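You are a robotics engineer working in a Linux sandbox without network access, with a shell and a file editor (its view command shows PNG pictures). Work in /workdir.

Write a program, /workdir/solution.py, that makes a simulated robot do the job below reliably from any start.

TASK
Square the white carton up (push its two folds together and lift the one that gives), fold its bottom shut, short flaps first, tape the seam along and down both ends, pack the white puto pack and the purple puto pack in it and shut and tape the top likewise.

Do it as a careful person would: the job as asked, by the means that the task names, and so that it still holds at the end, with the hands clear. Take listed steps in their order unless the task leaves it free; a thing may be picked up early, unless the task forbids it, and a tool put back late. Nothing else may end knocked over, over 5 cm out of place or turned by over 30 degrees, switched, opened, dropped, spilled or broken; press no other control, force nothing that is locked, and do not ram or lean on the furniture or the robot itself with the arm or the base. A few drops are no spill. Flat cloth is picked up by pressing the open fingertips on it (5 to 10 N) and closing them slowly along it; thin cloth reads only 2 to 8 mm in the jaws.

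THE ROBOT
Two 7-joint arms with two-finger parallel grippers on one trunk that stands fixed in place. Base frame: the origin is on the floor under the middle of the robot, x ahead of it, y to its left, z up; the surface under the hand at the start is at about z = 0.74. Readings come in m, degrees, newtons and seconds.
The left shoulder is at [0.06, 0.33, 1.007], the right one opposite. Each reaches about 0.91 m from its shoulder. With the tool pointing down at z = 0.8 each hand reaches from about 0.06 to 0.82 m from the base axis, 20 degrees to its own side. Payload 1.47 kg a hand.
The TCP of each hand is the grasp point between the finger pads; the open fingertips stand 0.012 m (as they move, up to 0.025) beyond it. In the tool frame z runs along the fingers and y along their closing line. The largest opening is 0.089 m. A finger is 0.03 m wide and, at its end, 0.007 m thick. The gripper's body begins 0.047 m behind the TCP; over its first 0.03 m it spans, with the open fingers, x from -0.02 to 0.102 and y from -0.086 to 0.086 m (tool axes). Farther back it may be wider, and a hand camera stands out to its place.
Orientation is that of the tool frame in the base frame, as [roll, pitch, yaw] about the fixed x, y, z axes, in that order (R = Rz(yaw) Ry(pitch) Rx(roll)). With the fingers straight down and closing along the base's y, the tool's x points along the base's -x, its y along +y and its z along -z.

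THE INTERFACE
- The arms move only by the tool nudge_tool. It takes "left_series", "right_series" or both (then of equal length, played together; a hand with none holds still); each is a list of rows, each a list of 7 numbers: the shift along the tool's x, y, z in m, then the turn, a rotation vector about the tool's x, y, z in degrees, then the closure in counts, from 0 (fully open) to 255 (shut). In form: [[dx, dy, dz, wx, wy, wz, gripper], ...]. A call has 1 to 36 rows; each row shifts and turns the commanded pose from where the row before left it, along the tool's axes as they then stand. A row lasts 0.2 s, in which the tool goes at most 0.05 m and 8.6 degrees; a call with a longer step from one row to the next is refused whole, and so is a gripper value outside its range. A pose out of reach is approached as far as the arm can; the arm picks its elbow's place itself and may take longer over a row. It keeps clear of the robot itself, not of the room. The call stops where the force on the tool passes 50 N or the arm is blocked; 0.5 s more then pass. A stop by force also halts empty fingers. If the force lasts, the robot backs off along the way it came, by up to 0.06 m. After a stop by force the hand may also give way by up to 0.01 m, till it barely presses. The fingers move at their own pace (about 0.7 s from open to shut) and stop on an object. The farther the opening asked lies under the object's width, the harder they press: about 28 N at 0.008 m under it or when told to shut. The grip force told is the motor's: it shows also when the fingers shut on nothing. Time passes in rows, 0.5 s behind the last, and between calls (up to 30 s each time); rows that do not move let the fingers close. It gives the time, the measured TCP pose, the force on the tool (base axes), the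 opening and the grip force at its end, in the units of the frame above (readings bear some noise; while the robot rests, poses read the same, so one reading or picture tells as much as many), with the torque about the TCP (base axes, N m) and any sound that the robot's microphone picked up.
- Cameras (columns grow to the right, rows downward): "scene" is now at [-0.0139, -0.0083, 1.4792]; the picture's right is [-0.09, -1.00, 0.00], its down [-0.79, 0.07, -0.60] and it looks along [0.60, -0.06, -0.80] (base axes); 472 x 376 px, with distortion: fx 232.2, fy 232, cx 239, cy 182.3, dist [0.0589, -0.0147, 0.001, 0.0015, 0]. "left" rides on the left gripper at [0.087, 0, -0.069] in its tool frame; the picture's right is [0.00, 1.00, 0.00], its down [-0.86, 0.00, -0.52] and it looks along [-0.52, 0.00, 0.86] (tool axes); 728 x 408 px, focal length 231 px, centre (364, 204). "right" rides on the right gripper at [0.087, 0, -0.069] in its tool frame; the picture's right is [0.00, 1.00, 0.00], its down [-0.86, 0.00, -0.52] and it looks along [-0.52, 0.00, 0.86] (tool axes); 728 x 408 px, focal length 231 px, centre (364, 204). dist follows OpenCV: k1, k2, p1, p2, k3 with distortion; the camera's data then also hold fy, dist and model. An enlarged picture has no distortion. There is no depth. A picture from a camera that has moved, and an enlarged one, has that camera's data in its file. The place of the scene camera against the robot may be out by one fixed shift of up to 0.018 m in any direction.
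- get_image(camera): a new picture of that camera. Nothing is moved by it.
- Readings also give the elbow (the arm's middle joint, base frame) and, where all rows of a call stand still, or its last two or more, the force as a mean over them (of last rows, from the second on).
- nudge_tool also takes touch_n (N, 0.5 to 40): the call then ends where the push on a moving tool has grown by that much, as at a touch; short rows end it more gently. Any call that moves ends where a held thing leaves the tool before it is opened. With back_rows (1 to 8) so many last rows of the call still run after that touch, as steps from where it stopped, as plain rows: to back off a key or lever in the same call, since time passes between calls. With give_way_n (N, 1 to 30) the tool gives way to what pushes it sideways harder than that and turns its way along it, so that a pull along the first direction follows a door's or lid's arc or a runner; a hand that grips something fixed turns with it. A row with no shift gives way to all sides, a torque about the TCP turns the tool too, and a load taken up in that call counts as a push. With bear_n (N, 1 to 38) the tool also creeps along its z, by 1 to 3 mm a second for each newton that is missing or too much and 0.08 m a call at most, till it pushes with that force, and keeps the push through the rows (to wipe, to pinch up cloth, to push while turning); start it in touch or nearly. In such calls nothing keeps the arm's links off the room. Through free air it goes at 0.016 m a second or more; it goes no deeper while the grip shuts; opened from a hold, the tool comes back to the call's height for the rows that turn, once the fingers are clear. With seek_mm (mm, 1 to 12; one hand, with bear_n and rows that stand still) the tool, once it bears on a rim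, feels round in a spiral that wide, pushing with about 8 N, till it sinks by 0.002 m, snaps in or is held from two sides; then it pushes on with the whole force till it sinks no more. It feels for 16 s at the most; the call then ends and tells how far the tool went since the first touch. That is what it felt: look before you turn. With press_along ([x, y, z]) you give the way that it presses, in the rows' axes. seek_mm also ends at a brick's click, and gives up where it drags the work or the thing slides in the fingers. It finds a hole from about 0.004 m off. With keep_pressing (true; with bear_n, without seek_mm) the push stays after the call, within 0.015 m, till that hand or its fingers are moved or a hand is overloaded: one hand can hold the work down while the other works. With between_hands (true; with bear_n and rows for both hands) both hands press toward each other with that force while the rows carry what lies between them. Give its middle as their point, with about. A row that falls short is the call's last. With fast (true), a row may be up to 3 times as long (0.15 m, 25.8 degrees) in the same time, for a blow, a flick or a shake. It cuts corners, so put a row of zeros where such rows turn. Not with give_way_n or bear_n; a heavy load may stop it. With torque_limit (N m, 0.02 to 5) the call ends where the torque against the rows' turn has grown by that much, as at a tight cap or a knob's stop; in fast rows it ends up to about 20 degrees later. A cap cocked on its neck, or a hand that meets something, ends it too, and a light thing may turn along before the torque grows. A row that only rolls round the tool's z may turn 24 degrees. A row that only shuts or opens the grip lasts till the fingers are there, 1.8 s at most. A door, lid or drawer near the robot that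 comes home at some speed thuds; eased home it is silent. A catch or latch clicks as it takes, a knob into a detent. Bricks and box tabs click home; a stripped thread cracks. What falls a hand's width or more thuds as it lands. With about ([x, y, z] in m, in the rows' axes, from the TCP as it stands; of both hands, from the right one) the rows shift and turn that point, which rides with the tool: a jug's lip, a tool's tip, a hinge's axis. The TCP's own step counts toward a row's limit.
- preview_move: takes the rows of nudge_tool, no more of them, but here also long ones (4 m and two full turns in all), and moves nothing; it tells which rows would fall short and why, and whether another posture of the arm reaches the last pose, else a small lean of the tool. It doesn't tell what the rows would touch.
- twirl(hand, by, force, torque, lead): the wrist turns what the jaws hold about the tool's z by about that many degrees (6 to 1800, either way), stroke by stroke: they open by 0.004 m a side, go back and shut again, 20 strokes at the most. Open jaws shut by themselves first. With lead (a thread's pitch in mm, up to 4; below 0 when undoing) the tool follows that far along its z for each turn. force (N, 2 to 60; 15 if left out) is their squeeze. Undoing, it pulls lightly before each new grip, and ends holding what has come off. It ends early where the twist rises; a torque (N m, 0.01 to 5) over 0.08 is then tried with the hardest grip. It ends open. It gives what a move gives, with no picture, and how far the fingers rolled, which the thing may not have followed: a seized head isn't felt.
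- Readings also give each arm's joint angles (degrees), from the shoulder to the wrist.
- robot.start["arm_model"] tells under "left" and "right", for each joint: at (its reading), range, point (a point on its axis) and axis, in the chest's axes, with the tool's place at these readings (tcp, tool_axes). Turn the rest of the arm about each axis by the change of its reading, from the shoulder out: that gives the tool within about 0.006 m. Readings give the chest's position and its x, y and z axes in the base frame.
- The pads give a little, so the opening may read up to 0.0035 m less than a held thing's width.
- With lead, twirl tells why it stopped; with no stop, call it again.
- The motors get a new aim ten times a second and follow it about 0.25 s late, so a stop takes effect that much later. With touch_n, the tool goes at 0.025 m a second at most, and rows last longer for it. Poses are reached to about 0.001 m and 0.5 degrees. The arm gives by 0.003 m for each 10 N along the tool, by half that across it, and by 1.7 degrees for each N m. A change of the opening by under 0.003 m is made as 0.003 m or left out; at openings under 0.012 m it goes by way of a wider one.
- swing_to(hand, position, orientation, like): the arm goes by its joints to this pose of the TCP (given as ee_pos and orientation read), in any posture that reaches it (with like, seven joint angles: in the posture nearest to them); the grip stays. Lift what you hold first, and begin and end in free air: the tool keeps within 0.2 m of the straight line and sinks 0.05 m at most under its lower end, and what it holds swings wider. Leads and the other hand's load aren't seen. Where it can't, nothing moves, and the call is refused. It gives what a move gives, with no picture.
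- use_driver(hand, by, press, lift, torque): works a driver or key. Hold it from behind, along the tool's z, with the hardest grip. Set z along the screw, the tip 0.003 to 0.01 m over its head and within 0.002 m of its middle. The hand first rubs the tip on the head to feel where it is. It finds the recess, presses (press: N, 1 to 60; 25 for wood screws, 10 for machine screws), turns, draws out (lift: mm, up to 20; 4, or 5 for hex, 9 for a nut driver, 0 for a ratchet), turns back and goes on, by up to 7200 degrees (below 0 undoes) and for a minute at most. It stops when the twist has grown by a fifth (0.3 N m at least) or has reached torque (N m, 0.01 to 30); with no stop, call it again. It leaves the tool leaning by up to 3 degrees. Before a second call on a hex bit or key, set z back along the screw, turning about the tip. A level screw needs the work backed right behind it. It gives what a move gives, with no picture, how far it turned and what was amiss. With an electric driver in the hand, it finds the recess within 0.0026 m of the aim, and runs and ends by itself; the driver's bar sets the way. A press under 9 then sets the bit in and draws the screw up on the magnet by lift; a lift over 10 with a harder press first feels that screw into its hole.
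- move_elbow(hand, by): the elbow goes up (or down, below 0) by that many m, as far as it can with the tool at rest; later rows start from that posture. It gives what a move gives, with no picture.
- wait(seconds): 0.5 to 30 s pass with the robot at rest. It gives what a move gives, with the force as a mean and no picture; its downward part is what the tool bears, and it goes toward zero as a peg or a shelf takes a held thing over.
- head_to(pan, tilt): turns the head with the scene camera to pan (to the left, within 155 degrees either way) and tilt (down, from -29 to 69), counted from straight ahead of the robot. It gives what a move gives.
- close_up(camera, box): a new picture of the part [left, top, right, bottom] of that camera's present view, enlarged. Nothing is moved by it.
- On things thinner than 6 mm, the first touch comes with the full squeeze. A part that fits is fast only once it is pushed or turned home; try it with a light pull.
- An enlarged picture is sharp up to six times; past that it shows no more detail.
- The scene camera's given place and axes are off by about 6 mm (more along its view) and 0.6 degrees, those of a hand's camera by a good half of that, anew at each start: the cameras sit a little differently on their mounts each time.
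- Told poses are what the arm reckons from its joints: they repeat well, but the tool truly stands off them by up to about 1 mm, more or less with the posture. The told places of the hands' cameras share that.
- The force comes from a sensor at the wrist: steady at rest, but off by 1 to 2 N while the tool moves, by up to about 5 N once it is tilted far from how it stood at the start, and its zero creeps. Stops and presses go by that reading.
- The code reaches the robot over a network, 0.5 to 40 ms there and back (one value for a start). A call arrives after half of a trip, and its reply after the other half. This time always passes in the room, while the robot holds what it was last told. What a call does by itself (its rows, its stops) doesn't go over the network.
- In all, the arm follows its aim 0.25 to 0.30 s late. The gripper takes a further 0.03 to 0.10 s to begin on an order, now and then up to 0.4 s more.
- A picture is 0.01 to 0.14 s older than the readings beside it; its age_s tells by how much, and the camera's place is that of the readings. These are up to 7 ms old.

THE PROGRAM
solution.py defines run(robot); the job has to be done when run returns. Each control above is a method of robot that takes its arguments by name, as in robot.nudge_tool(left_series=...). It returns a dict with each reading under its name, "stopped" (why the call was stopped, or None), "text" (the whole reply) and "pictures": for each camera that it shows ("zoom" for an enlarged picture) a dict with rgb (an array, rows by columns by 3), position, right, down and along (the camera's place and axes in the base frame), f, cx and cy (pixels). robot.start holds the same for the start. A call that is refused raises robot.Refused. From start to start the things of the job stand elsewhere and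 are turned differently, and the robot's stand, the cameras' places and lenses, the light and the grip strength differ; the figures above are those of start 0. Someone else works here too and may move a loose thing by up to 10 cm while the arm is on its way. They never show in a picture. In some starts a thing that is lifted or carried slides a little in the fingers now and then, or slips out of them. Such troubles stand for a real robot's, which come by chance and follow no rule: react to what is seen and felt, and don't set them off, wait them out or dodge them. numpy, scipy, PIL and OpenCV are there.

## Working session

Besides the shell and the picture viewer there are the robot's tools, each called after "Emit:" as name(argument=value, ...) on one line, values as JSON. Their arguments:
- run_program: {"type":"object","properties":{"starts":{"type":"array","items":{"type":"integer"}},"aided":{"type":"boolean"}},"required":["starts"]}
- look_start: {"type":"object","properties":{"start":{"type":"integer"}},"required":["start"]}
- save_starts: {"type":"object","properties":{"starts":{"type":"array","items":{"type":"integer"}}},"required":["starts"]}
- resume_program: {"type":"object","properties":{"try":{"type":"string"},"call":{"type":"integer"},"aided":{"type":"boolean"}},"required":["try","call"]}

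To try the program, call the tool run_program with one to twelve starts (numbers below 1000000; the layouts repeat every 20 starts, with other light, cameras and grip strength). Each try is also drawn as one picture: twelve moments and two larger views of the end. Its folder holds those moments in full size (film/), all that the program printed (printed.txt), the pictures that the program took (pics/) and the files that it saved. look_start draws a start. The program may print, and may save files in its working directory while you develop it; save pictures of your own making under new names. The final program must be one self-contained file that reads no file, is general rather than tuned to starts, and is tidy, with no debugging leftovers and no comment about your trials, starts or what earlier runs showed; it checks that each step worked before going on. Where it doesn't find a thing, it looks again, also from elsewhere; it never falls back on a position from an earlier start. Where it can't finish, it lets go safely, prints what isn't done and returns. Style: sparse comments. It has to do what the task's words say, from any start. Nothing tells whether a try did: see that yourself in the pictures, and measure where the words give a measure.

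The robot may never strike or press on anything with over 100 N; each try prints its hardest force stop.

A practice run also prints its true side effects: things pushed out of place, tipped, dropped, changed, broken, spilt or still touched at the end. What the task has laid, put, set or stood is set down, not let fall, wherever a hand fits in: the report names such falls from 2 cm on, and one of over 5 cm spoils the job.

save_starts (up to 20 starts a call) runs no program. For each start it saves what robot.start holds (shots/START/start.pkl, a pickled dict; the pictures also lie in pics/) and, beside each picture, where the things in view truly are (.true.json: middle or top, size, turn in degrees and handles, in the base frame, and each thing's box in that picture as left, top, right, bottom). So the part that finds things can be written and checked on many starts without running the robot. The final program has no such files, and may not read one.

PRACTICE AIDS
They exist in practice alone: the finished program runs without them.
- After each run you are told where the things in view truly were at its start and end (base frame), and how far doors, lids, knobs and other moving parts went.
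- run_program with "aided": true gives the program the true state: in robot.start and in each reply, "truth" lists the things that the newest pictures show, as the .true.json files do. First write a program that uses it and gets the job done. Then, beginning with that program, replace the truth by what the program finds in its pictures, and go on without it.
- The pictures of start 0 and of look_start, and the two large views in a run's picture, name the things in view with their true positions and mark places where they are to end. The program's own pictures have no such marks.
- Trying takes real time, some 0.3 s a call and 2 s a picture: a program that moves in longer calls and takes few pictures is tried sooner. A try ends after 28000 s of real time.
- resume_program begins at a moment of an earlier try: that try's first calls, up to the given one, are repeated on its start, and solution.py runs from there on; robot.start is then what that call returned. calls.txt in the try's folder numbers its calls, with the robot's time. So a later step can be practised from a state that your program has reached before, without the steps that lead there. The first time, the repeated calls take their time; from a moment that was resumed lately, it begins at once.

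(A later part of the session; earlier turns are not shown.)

```bash
cd /workdir && sed -n 1,380p dev/src/c_job.py
```

```text
# ---- the job

END, TAIL = 0.113, 0.048                  # half the seam, and the tape's length down each end
WALL, TOP = 6.0, 7.0                      # the roller's press in N
TAKING_POSTURE = (-30, 14, 2, 143, 130, 27, -157)
TAPING_POSTURE = (46, -54, -28, 140, -38, 48, -156)
BRACING_POSTURE = (-22, 100, 100, 85, -50, 72, -68)


def by_tip(point, R, *grip, tip=TIP):
    return (point - tip * R[:, 2], R, *grip)


def leaning(out, lean, x):
    """The tool pointing down with its body leaning towards out."""
    return frame(-cos(lean) * Z - sin(lean) * out, x)


class Job:
    def __init__(self, robot):
        self.hands, self.eyes = Hands(robot), Eyes(robot)
        self.places, self.offered = {}, set()
        self.box = self.intended = self.hold = None

    # ---- looking

    def overhead(self, at):
        return vec(np.clip(at[0] - 0.04, 0.3, 0.62), max(at[1], self.hands.wall + 0.12), TABLE + 0.32), turn(Y, -31) @ FORWARD, 0

    def make_way(self, h, at):
        """Takes the other hand out of the way of a hand that is to go there."""
        other = HANDS[h == "left"]
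        if SIDE[other] * (self.hands.aim[other][0][1] - at[1]) < 0.28:
            self.hands.travel({other: [self.overhead(vec(0.48, at[1] + 0.36 * SIDE[other]))]})

    def find(self, name):
        """Looks down on the thing: where it was last seen, then from one place after another."""
        stations = [vec(0.48, y, TABLE) for y in ((-0.45, -0.15, 0.15) if name == GUN else (0.2, 0.5, -0.1))]
        sightings = []
        for at in ([self.places[name].centre] if name in self.places else []) + stations:
            for _ in range(2):
                h = HANDS[int(at[1] < (-0.02 if name == GUN else -0.12))]
                self.make_way(h, at)
                self.hands.travel({h: [self.overhead(at)]})
                seen = self.eyes.thing(name, h, at, wide=True)
                sightings += [seen] * bool(seen)
                if not seen or name != GUN or np.linalg.norm(seen.centre - at) < 0.08:
                    break
                at = seen.centre
            if any(place.score > 0.3 for place in sightings):
                break
        if not sightings:
            raise Trouble(f"the {name} is nowhere to be seen")
        self.places[name] = max(sightings, key=lambda place: place.score)
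        return self.places[name]

    def look(self):
        """Finds the carton with a hand camera at each end: as it was meant to become, or else as it was."""
        guesses = [box for box in (self.intended, self.box) if box]
        for back in (0, 0, 0.06):
            x, y, _ = guesses[0].centre
            self.hands.travel({h: [(vec(x - back, np.clip(y, -0.16, 0.05) + 0.26 * SIDE[h], 1.08 + back),
                                    leaning(SIDE[h] * Y, 15, SIDE[h] * Y), 0)] for h in HANDS})
            seen = self.eyes.carton(*guesses)
            if seen and seen.near(guesses[0], 0.05):
                break
            guesses = [seen] if seen else [self.eyes.search(box) for box in guesses]
        if not seen:
            raise Trouble("the carton is nowhere to be seen")
        self.box, self.intended = seen, None
        return seen

    def approach(self, paths):
        self.hands.travel(paths)
        if self.eyes.moved(self.box):
            raise Trouble("the carton has been moved")

    def survey(self):
        hands = self.hands
        hands.shift({h: (1.08 - hands.aim[h][0][2]) * Z for h in HANDS})
        hands.travel({"left": [self.overhead(vec(0.48, 0.2))], "right": [self.overhead(vec(0.48, -0.45))]})
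        self.box = self.eyes.search(Box(vec(0, 0), 0, "flat"))
        for name in PACKS:
            self.find(name)
        self.home = self.find(GUN)
        hands.wall = self.eyes.table_end(self.home)
        flat = self.look()
        if self.eyes.reversed(flat):
            self.box = flat.at(flat.centre, wrap(flat.yaw + 180))
        self.spot = vec(np.clip(flat.centre[0] - 0.02, 0.41, 0.50), -0.16, TABLE)
        self.bench = vec(min(self.spot[0], 0.48), -0.09, TABLE)
        self.stand = Place(vec(np.clip(self.home.centre[0], 0.49, self.spot[0] + 0.08), max(-0.5, hands.wall + 0.18)), 6.0)
        # The gun rises turned a little to the left, which keeps the wrist from straightening out.
        self.ascent = [self.on_gun(Place(self.stand.centre, 12.0), HANDLE, HELD, up) for up in (0.1, 0.26)]
        self.raised = vec(self.spot[0] + 0.025, -0.46, TABLE + 0.3), turn(Z, 6) @ HELD
        self.hanging = self.raised[0], frame(-X, -sin(4) * Y - cos(4) * Z) @ HELD

    # ---- the packs

    def take_pack(self, name, height, offset=0.0):
        """Grips a pack with the TCP that high over its foot."""
        hands, level = self.hands, 0.17

        def grasp(z):
            R = frame(-Z, heading(wrap(self.places[name].yaw - 20, 180) + 20))
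            return self.places[name].centre + z * Z - offset * R[:, 0], R, 0

        for _ in range(8):
            expected = self.places[name]
            self.make_way("left", expected.centre)
            hands.travel({"left": [grasp(level), grasp(height)]})
            seen = self.eyes.thing(name, "left", expected.centre)
            still = seen and seen.near(expected, 0.015)
            if still and level < 0.17:
                break
            level = 0.1 if still else 0.17
            if not seen:
                hands.shift({"left": 0.15 * Z})
            self.places[name] = seen or self.find(name)
        else:
            raise Trouble(f"the {name} isn't seen clearly")
        hands.go("left", grasp(0.075))
        if hands.go("left", grasp(height), touch=4, step=0.004):
            raise Trouble(f"a finger came down on the {name}")
        hands.close("left", 125)
        if abs(hands.gap("left") - 0.055) > 0.005:
            raise Trouble(f"missed the {name}")
        hands.load["left"], self.held_at = name, height

    def set_pack(self, to):
        """Sets the pack down there, or further left if something is in the way."""
        hands, name = self.hands, self.hands.load["left"]
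        for place in (to, to + 0.07 * Y, to + 0.14 * Y):
            p, R = hands.aim["left"]
            high = max(p[2], TABLE + self.held_at + 0.1)
            hands.go("left", (vec(*p[:2], high), R), (vec(*place[:2], high), FORWARD), (place + (self.held_at + 0.06) * Z, FORWARD))
            hands.go("left", (place + (self.held_at - 0.003) * Z, FORWARD), touch=7, step=0.005)
            if hands.pose("left")[0][2] < TABLE + self.held_at + 0.025:
                break
        hands.load["left"], self.places[name] = None, Place(place, 0.0)
        hands.close("left", 0)
        hands.shift({"left": 0.14 * Z})

    def park(self, name, y):
        self.take_pack(name, 0.031)
        self.set_pack(vec(self.bench[0] - 0.03, y, TABLE))

    def pack(self, name, side):
        """Lowers a pack beside a long wall, rolled and weaving so that the gripper passes between the flaps."""
        hands, box = self.hands, self.box
        if name in self.offered and self.packed(name, side):
            return
        self.take_pack(name, 0.053, 0.012)
        out = side * box.far
        rolled = leaning(-out, 18, -box.left)
        edge = box.centre + 0.006 * Z + 0.0165 * out + 0.012 * box.left
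        low = edge + 0.028 * (cos(18) * out + sin(18) * Z) - 0.053 * rolled[:, 2]
        way = [(low + up * Z - inward * out, rolled)
               for up, inward in ((0.2, 0.007), (0.075, 0.007), (0.06, 0.014), (0.03, 0.014), (0.018, 0.002), (-0.001, 0))]
        hands.shift({"left": 0.2 * Z})
        self.approach({"left": way})
        self.offered.add(name)
        hands.go("left", *way[1:], touch=6, step=0.005)
        if hands.pose("left")[0][2] > low[2] + 0.02:
            hands.go("left", *[pose for pose in way[::-1] if pose[0][2] > hands.aim["left"][0][2]], step=0.015)
            raise Trouble(f"the {name} caught on its way in")
        hands.load["left"] = None
        hands.close("left", closure(0.064))
        hands.shift({"left": 0.008 * Z})
        # The lower finger pushes the pack against the wall while the other passes over its lid.
        hands.close("left", closure(0.033))
        if hands.gap("left") > 0.04:
            hands.close("left", closure(0.064))
        hands.go("left", way[3], way[2], way[0], step=0.015)
        if not self.packed(name, side):
            raise Trouble(f"the {name} isn't seen in the carton")
        self.look()

    def packed(self, name, side):
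        box = self.box
        self.hands.travel({"left": [(box.centre + 0.27 * Z + 0.03 * box.left, leaning(box.left, 20, -box.left), 0)]})
        return self.eyes.inside(name, box, side)

    # ---- squaring

    def slide_flat(self):
        """Drags the flat carton under two fingertips until it lies square in front of the robot."""
        hands, place = self.hands, self.bench - 0.03 * Y
        stages = np.linspace(0, 1, 13)

        def at(h, s, z):
            line = heading(90 + np.clip(swivel / 2, -25, 25) + swivel * (np.clip(1.4 * s - 0.4, 0, 1) - 1))
            middle = flat.centre + (place - flat.centre) * min(1, 1.6 * s) - 0.0005 * abs(swivel) * sin(180 * s) * X
            return by_tip(middle + SIDE[h] * 0.11 * line + z * Z, leaning(SIDE[h] * line, 8, np.cross(line, Z)), 255)

        for _ in range(5):
            flat = self.box
            if np.linalg.norm(flat.centre - place) < 0.02 and abs(flat.yaw) < 6:
                return
            swivel = np.clip(-flat.yaw, -80, 80)
            self.approach({h: [at(h, 0, 0.15)] + [at(h, s, 0.01) for s in stages[::2]] for h in HANDS})
            hands.move({h: [at(h, 0, 0.018)] for h in HANDS})
            height = {}
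            for h in HANDS:
                if not hands.go(h, at(h, 0, 0.002), touch=2.5, step=0.002):
                    raise Trouble("the flat carton isn't under the fingers")
                height[h] = hands.aim[h][0][2] - at(h, 0, 0)[0][2] - 0.002
            hands.move({h: [at(h, 0, height[h])] for h in HANDS})
            hands.move({h: [at(h, s, height[h]) for s in stages] for h in HANDS}, step=0.012, twist=3)
            hands.move({h: [at(h, 1, 0.12)] for h in HANDS})
            self.box = flat.at(place, flat.yaw + swivel)
            self.look()
        raise Trouble("the flat carton doesn't follow the fingers")

    def square(self):
        """Pushes the folds together, lifts the right one and leads it past upright, since the card springs back."""
        if self.box.stance != "flat":
            return
        self.slide_flat()
        hands, flat = self.hands, self.box
        u = -flat.left

        def finger(h, point, lean):
            return by_tip(point, leaning(-SIDE[h] * u, lean, flat.far), 255)

        lean = {"left": 8, "right": 10}
        beside = {h: flat.centre - SIDE[h] * 0.206 * u for h in HANDS}
        self.approach({h: [finger(h, beside[h] + z * Z, lean[h]) for z in (0.12, 0)] for h in HANDS})
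        hands.move({h: [finger(h, beside[h] + 0.011 * Z, lean[h])] for h in HANDS})
        for h in HANDS:
            hands.shift({h: -0.017 * Z}, touch=3, step=0.002)
        hands.shift({"left": 0.012 * u + 0.0003 * Z, "right": 0.0055 * Z}, step=0.004)
        if not hands.shift({"right": -0.04 * u}, touch=4, step=0.002):
            raise Trouble("the flat carton isn't between the fingers")
        (stop, left_axes), (start, right_axes) = hands.aim["left"], hands.aim["right"]
        toe = stop + TIP * left_axes[:, 2]

        def fold(angle, press):
            return start + (0.15 - press) * (cos(angle) * u + sin(angle) * Z) - 0.15 * (cos(2) * u + sin(2) * Z), right_axes

        self.intended = Box(flat.centre - 0.075 * u, flat.yaw, "lying")
        hands.go("right", fold(2, 0.004), fold(7, 0.006), fold(8, 0.011), step=0.003)
        arc = ((15, 0.010, 8), (25, 0.007, 8), (40, 0.004, 8), (55, 0.003, 18), (70, 0.002, 27), (82, 0.002, 35), (92, 0.003, 41))
        hands.move({"right": [fold(a, press) for a, press, _ in arc],
                    "left": [finger("left", toe + 0.008 * (sin(tilt) - sin(8)) * Z, tilt) for *_, tilt in arc]}, step=0.008, twist=3)
        for press in np.arange(0.007, 0.0135, 0.001):
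            hands.go("right", fold(92, press), step=0.002)
            if hands.force("right")[2] > 7:
                break
        else:
            raise Trouble("the carton's fold slipped off the finger")
        hands.shift({"left": -0.04 * u + 0.02 * Z}, step=0.01)
        hands.shift({"left": -0.14 * u + 0.16 * Z})
        hands.go("right", *[fold(a, press) for a in range(96, 121, 4)], step=0.006)
        hands.go("right", *[fold(a, press) for a in (125, 130, 135, 140, 145)], step=0.002, touch=5)
        hands.wait(8)
        hands.go("right", *[fold(a, -0.002) for a in (130, 120, 110, 100, 90, 80)], step=0.008)
        hands.shift({"right": 0.03 * u + 0.08 * Z})
        if self.look().stance == "flat":
            raise Trouble("the carton fell flat again")

    # ---- turning over

    def push_left(self, distance):
        hands, box = self.hands, self.box
        R = leaning(-box.left, 30, -box.left)
        tip = lambda s, up=0.0: by_tip(box.top + (s - 0.125) * box.left + (up - 0.03) * Z, R, 255)
        self.approach({"right": [tip(-0.02, 0.2), tip(-0.02), tip(distance)]})
        hands.go("right", tip(-0.02), tip(distance), step=0.01, touch=10)
        hands.shift({"right": 0.2 * Z - 0.02 * box.left})
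        if self.look().near(box, 0.01):
            raise Trouble("the carton is too near the wall")

    def carry(self, stance, place):
        """Squeezes the carton by its ends and brings it to the place; for a new stance its near side turns up."""
        hands, box = self.hands, self.box
        roll = 90 * (stance != box.stance)
        after = Box(place, 0.0, stance, OPEN, max(box.back, box.flaps[0])) if roll else box.at(place, 0.0)
        if not roll and box.near(after, 0.012) and abs(box.yaw) < 4:
            return
        if box.centre[1] < hands.wall + 0.44:
            self.push_left(hands.wall + 0.47 - box.centre[1])
            return self.carry(stance, place)
        lifted = max(box.height, after.height) + (0.055 if roll else 0.002)
        middle = box.centre + (box.height + 0.008) * Z - (0.015 if roll and stance == "upright" else 0) * box.far
        aim = turn(box.left, -0.37 * roll) @ -Z

        def pinch(h, half, up=0.0):
            out = SIDE[h] * box.left
            R = frame(cos(42) * aim - sin(42) * out, out)
            return middle + half * out + up * Z - R @ vec(-0.014, 0, 0.0238), R, 110

        def carried(pose, s, height):
            R = turn(Z, -box.yaw * s) @ turn(box.left, roll * s)
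            centre = box.centre + s * (after.centre - box.centre) + height * Z
            return centre + R @ (pose[0] - box.centre - box.height * Z), R @ pose[1]

        stages = np.linspace(0, 1, 16)
        self.approach({h: [pinch(h, 0.18, 0.16), pinch(h, 0.15, 0.04), pinch(h, 0.125)]
                       + [carried(pinch(h, 0.11), s, lifted) for s in stages[::3]] for h in HANDS})
        hands.move({h: [pinch(h, 0.15, 0.04), pinch(h, 0.135)] for h in HANDS})
        # A push of this size only builds up once the carton has slid against the other hand.
        if not hands.move({h: [pinch(h, 0.10)] for h in HANDS}, touch=3, step=0.003):
            raise Trouble("the carton isn't between the hands")
        hands.shift({h: -0.0035 * SIDE[h] * box.left for h in HANDS})
        held, self.intended = dict(hands.aim), after
        over = min(lifted, after.height + 0.012)
        hands.move({h: [carried(held[h], s, lifted) for s in stages] + [carried(held[h], 1, over)] for h in HANDS},
                   step=0.02, twist=6.1)
        hands.move({h: [carried(held[h], 1, after.height - (0.012 if roll else 0))] for h in HANDS}, touch=2, step=0.002)
        hands.shift({h: 0.012 * SIDE[h] * after.left for h in HANDS}, step=0.004)
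        hands.shift({h: 0.04 * SIDE[h] * after.left + 0.14 * Z for h in HANDS})
        seen = self.look()
        if seen.stance != stance or not seen.near(after, 0.03):
            raise Trouble("the carton slipped from the hands")
        if roll and seen.near(after, 0.012):
            # The hands know better where they have set it than the cameras do.
            self.eyes.bias += seen.centre - after.centre
            self.box = seen.at(after.centre, seen.yaw)

    # ---- flaps

    def check_folded(self, flaps, *sides):
        self.box = self.box.folded(flaps)
        box = self.look()
        if min(self.eyes.flap(box, heading(box.yaw + side)) for side in sides) < 40:
            raise Trouble("a flap still stands up")

    def fold_short(self):
        self.carry(self.box.stance, self.bench)
        hands, box = self.hands, self.box

        def finger(h, angle, clear=0.0, reach=0.048):
            out = SIDE[h] * box.left
            R = leaning(out, 15, out)
            normal, along = cos(angle) * out + sin(angle) * Z, cos(angle) * Z - sin(angle) * out
            hinge = box.top + 0.1115 * out - 0.003 * Z
            return by_tip(hinge + reach * along + normal * (0.0015 + clear + 0.016 * abs(R[:, 0] @ normal)), R, 255)

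        self.approach({h: [finger(h, 0, 0.03, 0.11), finger(h, 120)] for h in HANDS})
        hands.move({h: [finger(h, 0, 0.025)] for h in HANDS})
        hands.move({h: [finger(h, a) for a in range(0, 121, 10)] for h in HANDS}, step=0.008)
        hands.wait(8)
        hands.move({h: [finger(h, a) for a in (105, 90, 75, 60)] for h in HANDS}, step=0.01)
        hands.shift({h: 0.1 * Z + 0.03 * SIDE[h] * box.left for h in HANDS})
        self.check_folded((0, 65, 0, 65), 90, -90)

    def on_edge(self, out, angle, press, lean, aside=0.0):
        """The shut fingertips bearing on a long flap's free edge, which folds it without sliding the carton."""
        box = self.box
        R = leaning(out, lean, -box.far)
        edge = box.top + 0.0765 * out + 0.0755 * (cos(angle) * Z - sin(angle) * out)
        return by_tip(edge + aside * out + press * R[:, 2], R, 255)

    def fold_near(self):
        """The left hand holds both short flaps down until the near long flap has passed over their edges."""
        hands, box = self.hands, self.box
        R = leaning(box.far, 10, box.far)
        hold = lambda z, aside=0.0: by_tip(box.top + 0.028 * box.far + aside * box.left + z * Z, R, 0, tip=0.0123)
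        edge = lambda angle, press: self.on_edge(-box.far, angle, press, 25)
        self.approach({"left": [hold(0.12, 0.2), hold(0.055), hold(0)], "right": [edge(0, -0.05), edge(88, 0)]})
        hands.move({"left": [hold(0.055, 0.08), hold(0.05)], "right": [edge(0, -0.03), edge(0, -0.012)]})
        hands.go("left", hold(-0.011), step=0.01)
        hands.go("right", edge(0, 0.003), step=0.004)
        hands.go("right", *[edge(a, 0.003) for a in range(5, 31, 5)], step=0.004)
        hands.go("left", hold(0.055), hold(0.06, 0.1), hold(0.12, 0.24))
        hands.go("right", *[edge(a, 0.003) for a in (36, 42, 50, 60, 70, 80)], step=0.007)
        self.let_rise(edge)
        self.check_folded((47, 87, 0, 87), 180)

    def fold_far(self):
        hands, box = self.hands, self.box
        edge = lambda angle, press: self.on_edge(box.far, angle, press, 3, 0.004)
        self.approach({"right": [edge(0, -0.05), edge(88, 0)]})
        hands.go("right", edge(0, -0.012))
        hands.go("right", edge(0, 0.003), step=0.004)
        hands.go("right", *[edge(a, 0.003) for a in range(5, 86, 8)], step=0.006)
        self.let_rise(edge)
```

```bash
cd /workdir && sed -n 381,723p dev/src/c_job.py; cat dev/src/d_log.py
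```

```text
        self.check_folded((47, 87, 47, 87), 0)

    def let_rise(self, edge):
        self.hands.wait(4)
        self.hands.go("right", *[edge(a, -0.002) for a in (70, 55, 40)], step=0.012)
        self.hands.shift({"right": 0.09 * Z})

    # ---- handling the tape gun

    @staticmethod
    def on_gun(place, point, axes, up=0.0):
        return place.of_gun(point) + up * Z, turn(Z, place.yaw) @ axes

    def grip_gun(self, h, p, R):
        hands = self.hands
        hands.go(h, (p + 0.05 * Z, R, 130))
        if hands.go(h, (p, R), step=0.005, touch=5) and hands.aim[h][0][2] > p[2] + 0.004:
            raise Trouble("a finger came down on the tape gun")
        hands.close(h, 255)
        if abs(hands.gap(h) - 0.021) > 0.005:
            raise Trouble("missed the tape gun's handle")
        hands.load[h] = GUN

    def leave_gun(self, h, place):
        hands = self.hands
        hands.load[h], self.hold, self.places[GUN] = None, None, place
        hands.close(h, 130)
        hands.shift({h: -0.05 * hands.aim[h][1][:, 2] + 0.01 * Z}, step=0.015)
        hands.shift({h: 0.22 * Z})

    def slide_gun(self, h, gun, place):
        """Slides the gun by its handle, turning it where there is room; it is lifted if the carton is in the way."""
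        hands, swivel = self.hands, wrap(place.yaw - gun.yaw)
        lift = (self.box.height + 0.2) * ((gun.centre[1] - self.box.centre[1]) * (place.centre[1] - self.box.centre[1]) < 0)
        turning = [(Place(place.centre, gun.yaw + s * swivel), 0.001) for s in np.linspace(0, 1, 7)] * int(abs(swivel) > 45)
        stops = [(gun, 0.25), (gun, 0), *([(gun, lift), (place, lift), (place, 0.1)] if lift else turning), (place, 0.001)]
        paths = [[(*self.on_gun(at, HANDLE, turn(Z, side) @ FORWARD, up), 130) for at, up in stops] for side in (0, 180)]
        poses = paths[hands.easiest(h, paths)]
        hands.travel({h: poses})
        self.grip_gun(h, *poses[1][:2])
        hands.go(h, *[pose[:2] for pose in poses[2:]], step=0.012, twist=3)
        self.leave_gun(h, place)

    def drag_gun(self, h, gun, way):
        """Draws the gun along with the fingertips pressed on its roll, behind the knob; on edge, this topples it."""
        hands = self.hands
        x, y, _ = gun.of_gun(ROLL - 0.023 * Z) - 0.028 * unit(way) * (gun.stance in LYING)
        R = leaning(unit(way), 15 if y > hands.wall + 0.07 else 28, unit(way))
        tip = lambda z, s=0: by_tip(vec(x, max(y, hands.wall + 0.025), TABLE + z) + s * way, R, 255)
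        hands.travel({h: [tip(0.3), tip(0.05), tip(0.05, 1)]})
        if not hands.go(h, tip(0.035), touch=4, step=0.005):
            raise Trouble("the tape gun isn't under the fingers")
        for _ in range(3):
            hands.bear(h, -Z, 12, 0.5)
            if hands.shift({h: way / 3}, step=0.005, touch=20):
                break
        hands.shift({h: (TABLE + 0.32 - hands.aim[h][0][2]) * Z})
        self.places[GUN] = Place(gun.centre + way, gun.yaw)

    def upend_gun(self, h, gun, place):
        """Lets an overturned gun hang from its butt, turns it and lays it down nose first on its plate."""
        hands, length = self.hands, 0.284
        butt, ahead = gun.of_gun(BUTT), heading(place.yaw)
        nose = place.of_gun(BUTT) * (1, 1, 0) + length * ahead + TABLE * Z
        above, landing = vec(nose[0] - 0.2, nose[1], TABLE + 0.34), nose - 0.09 * ahead + 0.31 * Z

        def path(spin, side):
            axes = lambda s, tilt: turn(Z, gun.yaw + s * spin) @ turn(Y, tilt) @ turn(Z, side) @ FORWARD
            lay = lambda a: (nose + length * (cos(a) * Z - sin(a) * ahead), axes(1, 60 * min(1, (84 - a) / 50)))
            hang = [(vec(*butt[:2], above[2]), axes(0, 0)), *[(above, axes(s, 30)) for s in np.linspace(0, 1, 7)],
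                    (landing + 0.03 * Z, axes(1, 60)), (landing, axes(1, 60))]
            return [(butt + 0.25 * Z, axes(0, 0), 130), (butt, axes(0, 0)), *hang, lay(45), lay(84)], lay

        spin = wrap(place.yaw + 180 - gun.yaw)
        plans = [path(s, side) for side in (0, 180) for s in (spin, spin - np.copysign(360, spin))]
        poses, lay = plans[hands.easiest(h, [poses for poses, _ in plans])]
        hands.travel({h: poses})
        self.grip_gun(h, *poses[1])
        hands.go(h, *poses[2:-2], step=0.02, twist=5)
        if not hands.shift({h: -0.13 * Z}, touch=1.5, step=0.003):
            raise Trouble("the tape gun's nose finds no table")
        p = hands.aim[h][0]
        angle = np.degrees(np.arccos(min((p[2] - TABLE) / length, 0.97)))
        nose += p - lay(angle)[0] + (lay(angle)[0][2] - p[2]) * Z
        hands.go(h, *[lay(a) for a in np.linspace(angle, 80, 8)], step=0.012)
        hands.go(h, lay(84), touch=5, step=0.003)
        self.leave_gun(h, place)

    def free_spot(self, point, back=0.2):
        """The nearest place, on the same side of the carton, where a hand has room to come down."""
        x, y, middle = np.clip(point[0], max(self.spot[0] - back, 0.3), self.spot[0] + 0.16), point[1], self.box.centre[1]
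        if self.box.stance != "flat":
            y = min(y, middle - 0.21) if y < middle else max(y, middle + 0.21)
        return vec(x, max(y, self.hands.wall + 0.1), point[2])

    def toppling(self, gun):
        """The way to tip a gun that stands on edge: onto its plate if there is room."""
        way, roll = -0.08 * turn(Z, gun.yaw) @ STANCES[GUN][gun.stance][1][:, 2], gun.of_gun(ROLL)
        lack = lambda point: np.linalg.norm(self.free_spot(point, 0.04) - point)
        return way if lack(roll + way) <= lack(roll - way) + 0.01 else -way

    def place_gun(self, goal, tolerance=0.025):
        """Brings the gun to lie there on its plate, from wherever and however it lies."""
        for _ in range(12):
            gun = self.find(GUN)
            upright, beyond = gun.stance == "right way up", gun.centre[1] > self.box.centre[1]
            there = lambda place, off: upright and gun.near(place, off) and abs(wrap(gun.yaw - place.yaw)) < 8
            if there(goal, tolerance):
                return
            # Left of the carton, the left hand first lays it within reach of the right one.
            relay = Place(vec(0.5, self.box.centre[1] + 0.25), 0)
            h, room = ("left", relay) if beyond and not there(relay, 0.04) else ("right", self.stand)
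            grip = gun.of_gun(HANDLE if upright else BUTT)
            way, homeward = self.free_spot(grip) - grip, 0.07 * unit(room.centre + 0.03 * X - gun.centre)
            self.make_way(h, grip)
            try:
                if gun.stance not in LYING:
                    self.drag_gun(h, gun, self.toppling(gun))
                elif gun.score < 0.25:
                    self.drag_gun(h, gun, homeward)
                elif np.linalg.norm(way) > 0.015:
                    self.drag_gun(h, gun, unit(way) * min(np.linalg.norm(way) + 0.02, 0.12))
                elif upright:
                    self.slide_gun(h, gun, room if beyond or abs(wrap(gun.yaw - goal.yaw)) > 45 else goal)
                else:
                    self.upend_gun(h, gun, room)
            except OutOfReach:
                self.drag_gun(h, gun, homeward)
        raise Trouble("the tape gun won't lie as it should")

    def take_gun(self):
        """Takes the gun and swings it nose down, beside the carton's right end."""
        hands, gun, self.hold = self.hands, self.places[GUN], (HANDLE, HELD)
        hands.go("right", (*self.ascent[0], 130))
        self.grip_gun("right", *self.on_gun(gun, *self.hold))
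        axes, hub = self.eyes.held_gun(*hands.pose("right"))
        self.hub_error = hub - axes.T @ (ROLL - HANDLE)
        if np.linalg.norm(self.hub_error) > 0.025:
            self.leave_gun("right", gun)
            raise Trouble("the tape gun's handle is gripped in the wrong place")
        hands.go("right", self.on_gun(gun, *self.hold, 0.04), *self.ascent, self.raised, step=0.04)
        self.raised_posture = hands.joints("right")
        hands.adopt("right", TAPING_POSTURE, self.roller_at(-END - 0.06, 0.04, -2), self.hanging)
        if not self.regard_hold():
            raise Trouble("the tape gun has slid in the fingers")

    def regard_hold(self):
        """Measures how the gun now sits in the fingers; returns whether that is good enough to tape."""
        axes, hub = self.eyes.held_gun(*self.hands.pose("right"))
        self.hold = ROLL - axes @ (hub - self.hub_error), axes
        return np.linalg.norm(self.hold[0] - HANDLE) < 0.015 and np.linalg.norm(rotvec(axes @ HELD.T)) < np.radians(10)

    def put_gun(self, clear=0.04):
        hands = self.hands
        p, R = hands.aim["right"]
        if np.linalg.norm(rotvec(R @ HELD.T)) > 1.5:
            across = [self.roller_at(-END - 0.06, clear, -2)] * int(p[1] > self.box.centre[1] - END - 0.09)
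            hands.go("right", *across, self.hanging, step=0.04)
            hands.swing("right", *self.raised, self.raised_posture)
        self.regard_hold()
        descent = [pose for pose in self.ascent[::-1] if pose[0][2] < hands.aim["right"][0][2] + 0.05]
        hands.go("right", *descent, *[self.on_gun(self.stand, *self.hold, up) for up in (0.07, 0.02)], step=0.04)
        hands.go("right", self.on_gun(self.stand, *self.hold, -0.003), touch=7, step=0.005)
        self.leave_gun("right", self.stand)

    # ---- taping

    def roller_at(self, along, up, tilt):
        """The roller's middle over the seam; the handle tilts from upright towards the left."""
        box, (grip, axes) = self.box, self.hold
        G = frame(-box.far, -sin(tilt) * box.left - cos(tilt) * Z)
        return box.face + along * box.left + up * Z + self.bias - G @ (ROLLER - grip), G @ axes

    def pressing(self, along, up, tilt, facing, force):
        """The roller pressed on a point of the seam that faces so many degrees up from the left."""
        normal, limp = vec(cos(facing), sin(facing)), vec(cos(tilt - 9.5), -sin(tilt - 9.5))
        give = force * (0.0005 * normal + 0.0012 * limp * (limp @ normal))
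        return self.roller_at(*(vec(along, up) + 0.012 * normal - give), tilt)

    def roll(self, *stops, step=0.006):
        """Rolls through the stops and sets the press right at the last."""
        hands, (*_, tilt, facing, force) = self.hands, stops[-1]
        normal = cos(facing) * self.box.left + sin(facing) * Z
        give = 0.0005 + 0.0012 * cos(facing + tilt - 9.5) ** 2
        for _ in range(8):
            hands.go("right", *[self.pressing(*stop) for stop in stops], step=step, twist=4)
            lack = force - hands.force("right") @ normal
            if abs(lack) < 1.2:
                return
            self.bias, stops = self.bias - normal * np.clip(lack * give, -0.005, 0.005), stops[-1:]
        raise Trouble("the roller doesn't bear on the carton")

    def tape_first_end(self):
        """The left hand holds the long flaps shut while the tape goes up the right end and onto them."""
        hands, box = self.hands, self.box
        R = leaning(box.left, 11, box.left)
        hold = lambda z: by_tip(box.face + 0.03 * box.left + z * Z, R, 82, tip=0.021)
        self.bias = np.zeros(3)
        hands.adopt("right", TAKING_POSTURE, *[self.on_gun(self.places[GUN], HANDLE, HELD, up) for up in (0, 0.05)], *self.ascent)
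        self.approach({"left": [hold(0.12), hold(0)]})
        hands.go("left", hold(0.06))
        hands.go("left", hold(0), step=0.01)
        hands.bear("left", -Z, 13, 0.6)
        self.take_gun()
        hands.go("right", self.roller_at(-END - 0.03, -TAIL, -2))
        hands.tare("right")
        self.roll((-END, -TAIL, -2, 180, WALL), step=0.004)
        self.roll((-END, -0.03, -2, 180, WALL))
        self.roll((-END, -0.008, -2, 180, WALL))
        corner = [(-END + 0.001, 0, -2, facing, WALL) for facing in (180, 150, 120, 90)]
        self.roll(*corner, (-END + 0.009, 0, -2, 90, TOP), step=0.003)
        self.roll((-0.08, 0, -2, 90, TOP))
        self.roll((-0.055, 0, -2, 90, TOP))
        hands.shift({"left": 0.07 * Z + 0.03 * box.left})

    def tape_second_end(self):
        """Tapes along the seam and, with the left hand bracing the carton from behind, down the left end."""
        hands, box = self.hands, self.box
        out = heading(box.yaw + 55)
        R = leaning(out, 60, -out)
        hold = lambda z: by_tip(box.face + 0.045 * box.far + 0.035 * box.left + (z + 0.014) * Z, R, 255)
        aside = hold(0.07)[0] + 0.02 * box.far + 0.06 * box.left, R, 255
        ready = vec(aside[0][0], 0.18, 1.1), R, 255
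        hands.go("left", (ready[0] - 0.05 * X, hands.aim["left"][1], 255))
        hands.adopt("left", BRACING_POSTURE, hold(0), aside, ready, elbow=Y - 0.2 * Z)
        for along, tilt in ((-0.025, 9), (0.005, 20), (0.035, 30), (0.065, 40), (0.095, 50)):
            self.roll((along, 0, tilt, 90, TOP), step=0.012)
        try:
            hands.go("left", aside, hold(0.03), hold(0.008))
            hands.tare("left")
            hands.bear("left", -Z, 13, 0.7)
            self.roll_down_and_cut()
        finally:
            hands.go("left", hold(0.03), aside, ready)
        hands.go("right", self.roller_at(END + 0.04, 0.04, 32), self.roller_at(0, 0.04, 10))

    def roll_down_and_cut(self):
        hands = self.hands
        self.roll((END - 0.003, 0, 50, 90, TOP))
        hands.go("right", self.roller_at(END + 0.018, 0.011, 50), step=0.005)
        # The wall's rim would jam the roller, so the tape is dabbed on past it.
        for up in (-0.003, -0.011, -0.02):
            hands.go("right", self.roller_at(END + 0.018, up, 50), step=0.005)
            self.roll((END, up, 50, 0, WALL), step=0.004)
            if up > -0.02:
                hands.go("right", self.roller_at(END + 0.018, up, 50), step=0.005)
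        self.roll((END, -0.036, 50, 0, WALL))
        self.roll((END, -TAIL, 50, 0, WALL))
        # Raising the handle brings the blade onto the tape.
        for tilt, back in ((42, 0), (38, 0.002), (34, 0.005), (30, 0.008)):
            hands.go("right", self.pressing(END + back, -TAIL, tilt, 0, WALL), twist=3)
            if hands.heard("snap"):
                break
        self.intended = self.box.folded(SHUT)
        hands.go("right", self.roller_at(END + 0.035, -TAIL, 36), step=0.006)

    def tape(self):
        if not self.eyes.taped(self.box):
            self.place_gun(self.stand)
            self.carry(self.box.stance, self.spot)
            self.tape_first_end()
            self.tape_second_end()
            self.put_gun()
            if not self.eyes.taped(self.look()):
                raise Trouble("the tape doesn't cover the seam and both ends")
        self.box = self.box.folded(SHUT)

    # ---- the whole of it

    def free_hand(self, h):
        """Lifts the hand clear, after putting down what it still holds."""
        hands = self.hands
        if abs(hands.gap(h) - (0.021 if hands.load[h] == GUN else 0.055)) > 0.005:
            hands.load[h] = None
        if hands.load[h] in PACKS:
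            self.set_pack(self.places[hands.load[h]].centre)
        elif hands.load[h] and self.hold:
            self.bias = np.zeros(3)
            hands.shift({h: 0.003 * np.clip(hands.force(h), -8, 8)}, step=0.006)
            if hands.aim[h][0][1] > self.box.centre[1] - END - 0.09:
                hands.shift({h: max(0, self.roller_at(0, 0.09, 0)[0][2] - hands.aim[h][0][2]) * Z}, step=0.015)
            self.put_gun(0.09)
        elif hands.load[h]:
            hands.shift({h: (TABLE + 0.03 - hands.aim[h][0][2]) * Z}, touch=8, step=0.005)
            self.leave_gun(h, self.places[GUN])
        elif hands.aim[h][0][2] < TABLE + 0.32:
            hands.shift({h: -0.03 * hands.aim[h][1][:, 2]}, step=0.01)
            hands.shift({h: max(0, TABLE + 0.33 - hands.aim[h][0][2]) * Z})
        if h == "right" and hands.aim[h][0][1] > -0.1:
            hands.shift({h: (-0.25 - hands.aim[h][0][1]) * Y})

    def back_off(self):
        for tries, h in itertools.product(range(3), HANDS):
            self.hold = self.hold if tries < 2 else None
            try:
                self.free_hand(h)
            except Trouble as why:
                print(f"backing off: {why}")

    def attempt(self, name, step, *how):
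        for tries in range(1, 11):
            try:
                if tries > 1 and step != self.survey:
                    self.look()
                return step(*how)
            except Trouble as why:
                print(f"{name}: {why}")
                self.back_off()
        raise Trouble(f"gave up after {tries} tries")

    def steps(self):
        yield "find the things", self.survey
        yield "lay the tape gun ready", self.place_gun, self.stand
        for name, y in zip(sorted(PACKS, key=lambda n: -self.places[n].centre[1]), (0.48, 0.34)):
            yield f"set the {name} aside", self.park, name, y
        yield "square the carton", self.square
        yield "turn it bottom up", self.carry, "inverted", self.bench
        yield from self.shutting("bottom")
        yield "turn it on its side", self.carry, "lying", self.bench
        yield "stand it upright", self.carry, "upright", self.bench
        for name, side in zip(PACKS, (1, -1)):
            yield f"pack the {name}", self.pack, name, side
        yield from self.shutting("top")
        yield "put the tape gun back", self.place_gun, self.home, 0.02

    def shutting(self, end):
        yield f"fold the short {end} flaps", self.fold_short
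        yield f"fold the near {end} flap", self.fold_near
        yield f"fold the far {end} flap", self.fold_far
        yield f"tape the {end}", self.tape
        if end == "bottom":
            yield "lay the tape gun aside", self.place_gun, self.stand


def run(robot):
    job = Job(robot)
    for name, step, *how in job.steps():
        try:
            job.attempt(name, step, *how)
        except Trouble as why:
            print(f"Not done: {name} ({why}), nor the steps after it.")
            return
    print("The carton is squared, packed, shut and taped.")


import inspect
np.set_printoptions(precision=3, suppress=True, linewidth=200)
import builtins, traceback
_LOG = None
def print(*a, **k):
    global _LOG
    if __name__ == 'solution': return builtins.print(*a, **k)
    _LOG = _LOG or open('log.txt', 'w')
    builtins.print(*a, **k, file=_LOG, flush=True)
def guarded(fn):
    def run(robot):
        try: fn(robot)
        except Exception as e:
            print(traceback.format_exc()); builtins.print('FAILED', repr(e)[:200], [f'{f.name}:{f.lineno}' for f in traceback.extract_tb(e.__traceback__)][-5:])
    return run
def _where():
    f = [x for x in inspect.stack(0) if x.frame.f_locals.get('self').__class__.__name__ == 'Job']
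    return f"{f[0].function}:{f[0].lineno}" if f else ''
def _logged(fn):
    def w(self, *a, **k):
        hs = [a[0]] if isinstance(a[0], str) else list(a[0])
        try:
            return fn(self, *a, **k)
        finally:
            n = self.now; o = f"{n['time']:.0f} {_where()} {'SW' if fn.__name__ == 'swing' else ''}"
            for h in hs:
                p = self.pose(h)[0]; e = (p - self.aim[h][0]) * 1000
                o += f" {h[0]}{p} F{self.force(h)}" + (f" e{e.round(0)}" if np.linalg.norm(e) > 2 else '')
                if fn.__name__ == 'swing' or k.get('step') == 0.04: o += f" q{np.degrees(self.joints(h)).round(0)}"
            extra = [l for l in n.get('text', '').split('\n') if not l.startswith(('time', 'left_', 'right_', 'chest', 'head', 'stopped', 'truth')) and 'joints allow' not in l and l.strip()]
            if extra: o += ' !! ' + ' | '.join(extra)[:400]
            print(' '.join(o.replace('. ', ' ').replace('.]', ']').replace('[ ', '[').split()), (n['stopped'] or '').replace('the force on the tool changed by as much as was asked', 'touch').replace('stopped in ', '').split(';')[0][:90], n.get('sound') or '')
    return w
Hands.move = _logged(Hands.move); Hands.swing = _logged(Hands.swing)
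_init = Hands.__init__
def _hands(self, robot):
    if 'arm_model' not in robot.start: robot.start['arm_model'] = ARM_MODEL
    _init(self, robot)
    for h in HANDS:
        if self.now[h + '_grip_force'] > 5: self.grip[h] = 255 if self.gap(h) < 0.04 else 125
Hands.__init__ = _hands
ARM_MODEL = {"left": {"at": [40.29, -7.44, -11.89, 121.38, -1.65, 65.94, -150.81], "range": [[-175.0, 175.0], [-116.0, 118.0], [-175.0, 175.0], [-3.0, 181.0], [-175.0, 175.0], [-95.0, 178.0], [-175.0, 175.0]], "point": [[0.06, 0.33, 0.0], [0.06, 0.33, 0.0], [0.031, 0.3545, 0.2905], [0.0769, 0.3299, 0.2972], [0.3786, 0.164, 0.2281], [0.3786, 0.164, 0.2281], [0.4449, 0.1269, 0.1311]], "axis": [[0.0, 0.0, -1.0], [0.6466, 0.7628, 0.0], [0.0988, -0.0838, -0.9916], [0.477, 0.8785, -0.0267], [-0.7971, 0.4452, 0.4081], [0.4874, 0.8732, -0.0004], [0.0006, 0.0001, 1.0]], "slides": [False, False, False, False, False, False, False], "tcp": [0.4448, 0.1269, -0.0187], "tool_axes": [[-1.0, -0.0004, 0.0006], [-0.0004, 1.0, -0.0001], [-0.0006, -0.0001, -1.0]]}, "right": {"at": [81.35, -31.15, -48.09, 121.83, -23.01, 80.95, -138.48], "range": [[-175.0, 175.0], [-116.0, 118.0], [-175.0, 175.0], [-3.0, 181.0], [-175.0, 175.0], [-95.0, 178.0], [-175.0, 175.0]], "point": [[0.06, -0.33, 0.0], [0.06, -0.33, 0.0], [0.0372, -0.4798, 0.2508], [0.0804, -0.456, 0.2689], [0.362, -0.2469, 0.2853], [0.362, -0.2469, 0.2853], [0.4189, -0.1966, 0.1883]], "axis": [[0.0, 0.0, 1.0], [-0.9886, 0.1504, 0.0], [-0.0778, -0.5114, 0.8558], [-0.5646, 0.7301, 0.3849], [0.7391, 0.6548, -0.1578], [-0.6633, 0.7484, -0.0012], [0.0004, -0.0012, -1.0]], "slides": [False, False, False, False, False, False, False], "tcp": [0.419, -0.1968, 0.0385], "tool_axes": [[-1.0, -0.0004, -0.0004], [-0.0004, 1.0, -0.0012], [0.0004, -0.0012, -1.0]]}}


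# vision logging: every view is saved with the truth, where there is one
import pickle
_T, _N = {}, [0]
def _view(self, camera):
    r = self.robot.get_image(camera=camera); p = dict(r['pictures'][camera]); fresh = set()
    for t in r.get('truth') or []: _T[t['name']] = t; fresh.add(t['name'])
    _N[0] += 1; q = dict(p); q['rgb'] = cv2.imencode('.png', np.asarray(p['rgb']))[1]
    pickle.dump(dict(where=_where(), by=inspect.stack(0)[1].function, camera=camera, pics={camera: q}, truth=dict(_T), fresh=fresh, shift=self.scene_shift), open(f'view{_N[0]:03d}.pkl', 'wb'))
    return View(p, self.scene_shift * (camera == "scene"))
Eyes.view = _view
def _box_truth(stance):
    P = lambda n: vec(*_T['white carton ' + n]['centre'])
    if stance == 'flat':
        a, b = P('left wall'), P('back wall'); u = unit((b - a) * [1, 1, 0]); return a + .111 * u, np.degrees(np.arctan2(u[1], u[0])) + 90
    a, b = P('left wall'), P('right wall'); d = a - b
    return (a + b) / 2, wrap(np.degrees(np.arctan2(d[1], d[0])) - 90, 180)
def _told(name):
    fn = getattr(Eyes, name)
    def w(self, *a, **k):
        r = fn(*a, **k) if name == 'table_end' else fn(self, *a, **k); o = r
        try:
            if isinstance(r, Box):
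                o = f"{r.stance} {r.centre[:2]} {r.yaw:.1f}"
                c, y = _box_truth(r.stance); o += f" err{((r.centre - c)[:2] * 1000).round()} {wrap(r.yaw - y):.1f}"
            elif isinstance(r, Place):
                o = f"{a[0]} {r.stance.split()[0]} {r.centre[:2]} {r.yaw:.0f} s={r.score:.2f}"
                t = _T['red tape gun' if a[0] == GUN else a[0].replace(' ', ' puto ')]
                o += f" err{((r.centre - t['centre'])[:2] * 1000).round()} {wrap(r.yaw - t['yaw'], 180):.0f} t{t.get('tilt')}"
            elif name == 'held_gun':
                o = f"pitch {np.degrees(rotvec(r[0] @ HELD.T)[1]):.1f} grip {((ROLL - r[0] @ r[1] - HANDLE) * 1000).round()}"
        except KeyError: pass
        if name != 'moved' or r: print(f'   V{_N[0]} {name}', o)
        return r
    setattr(Eyes, name, w)
for _n in 'thing table_end search carton moved reversed flap taped inside held_gun'.split(): _told(_n)
```

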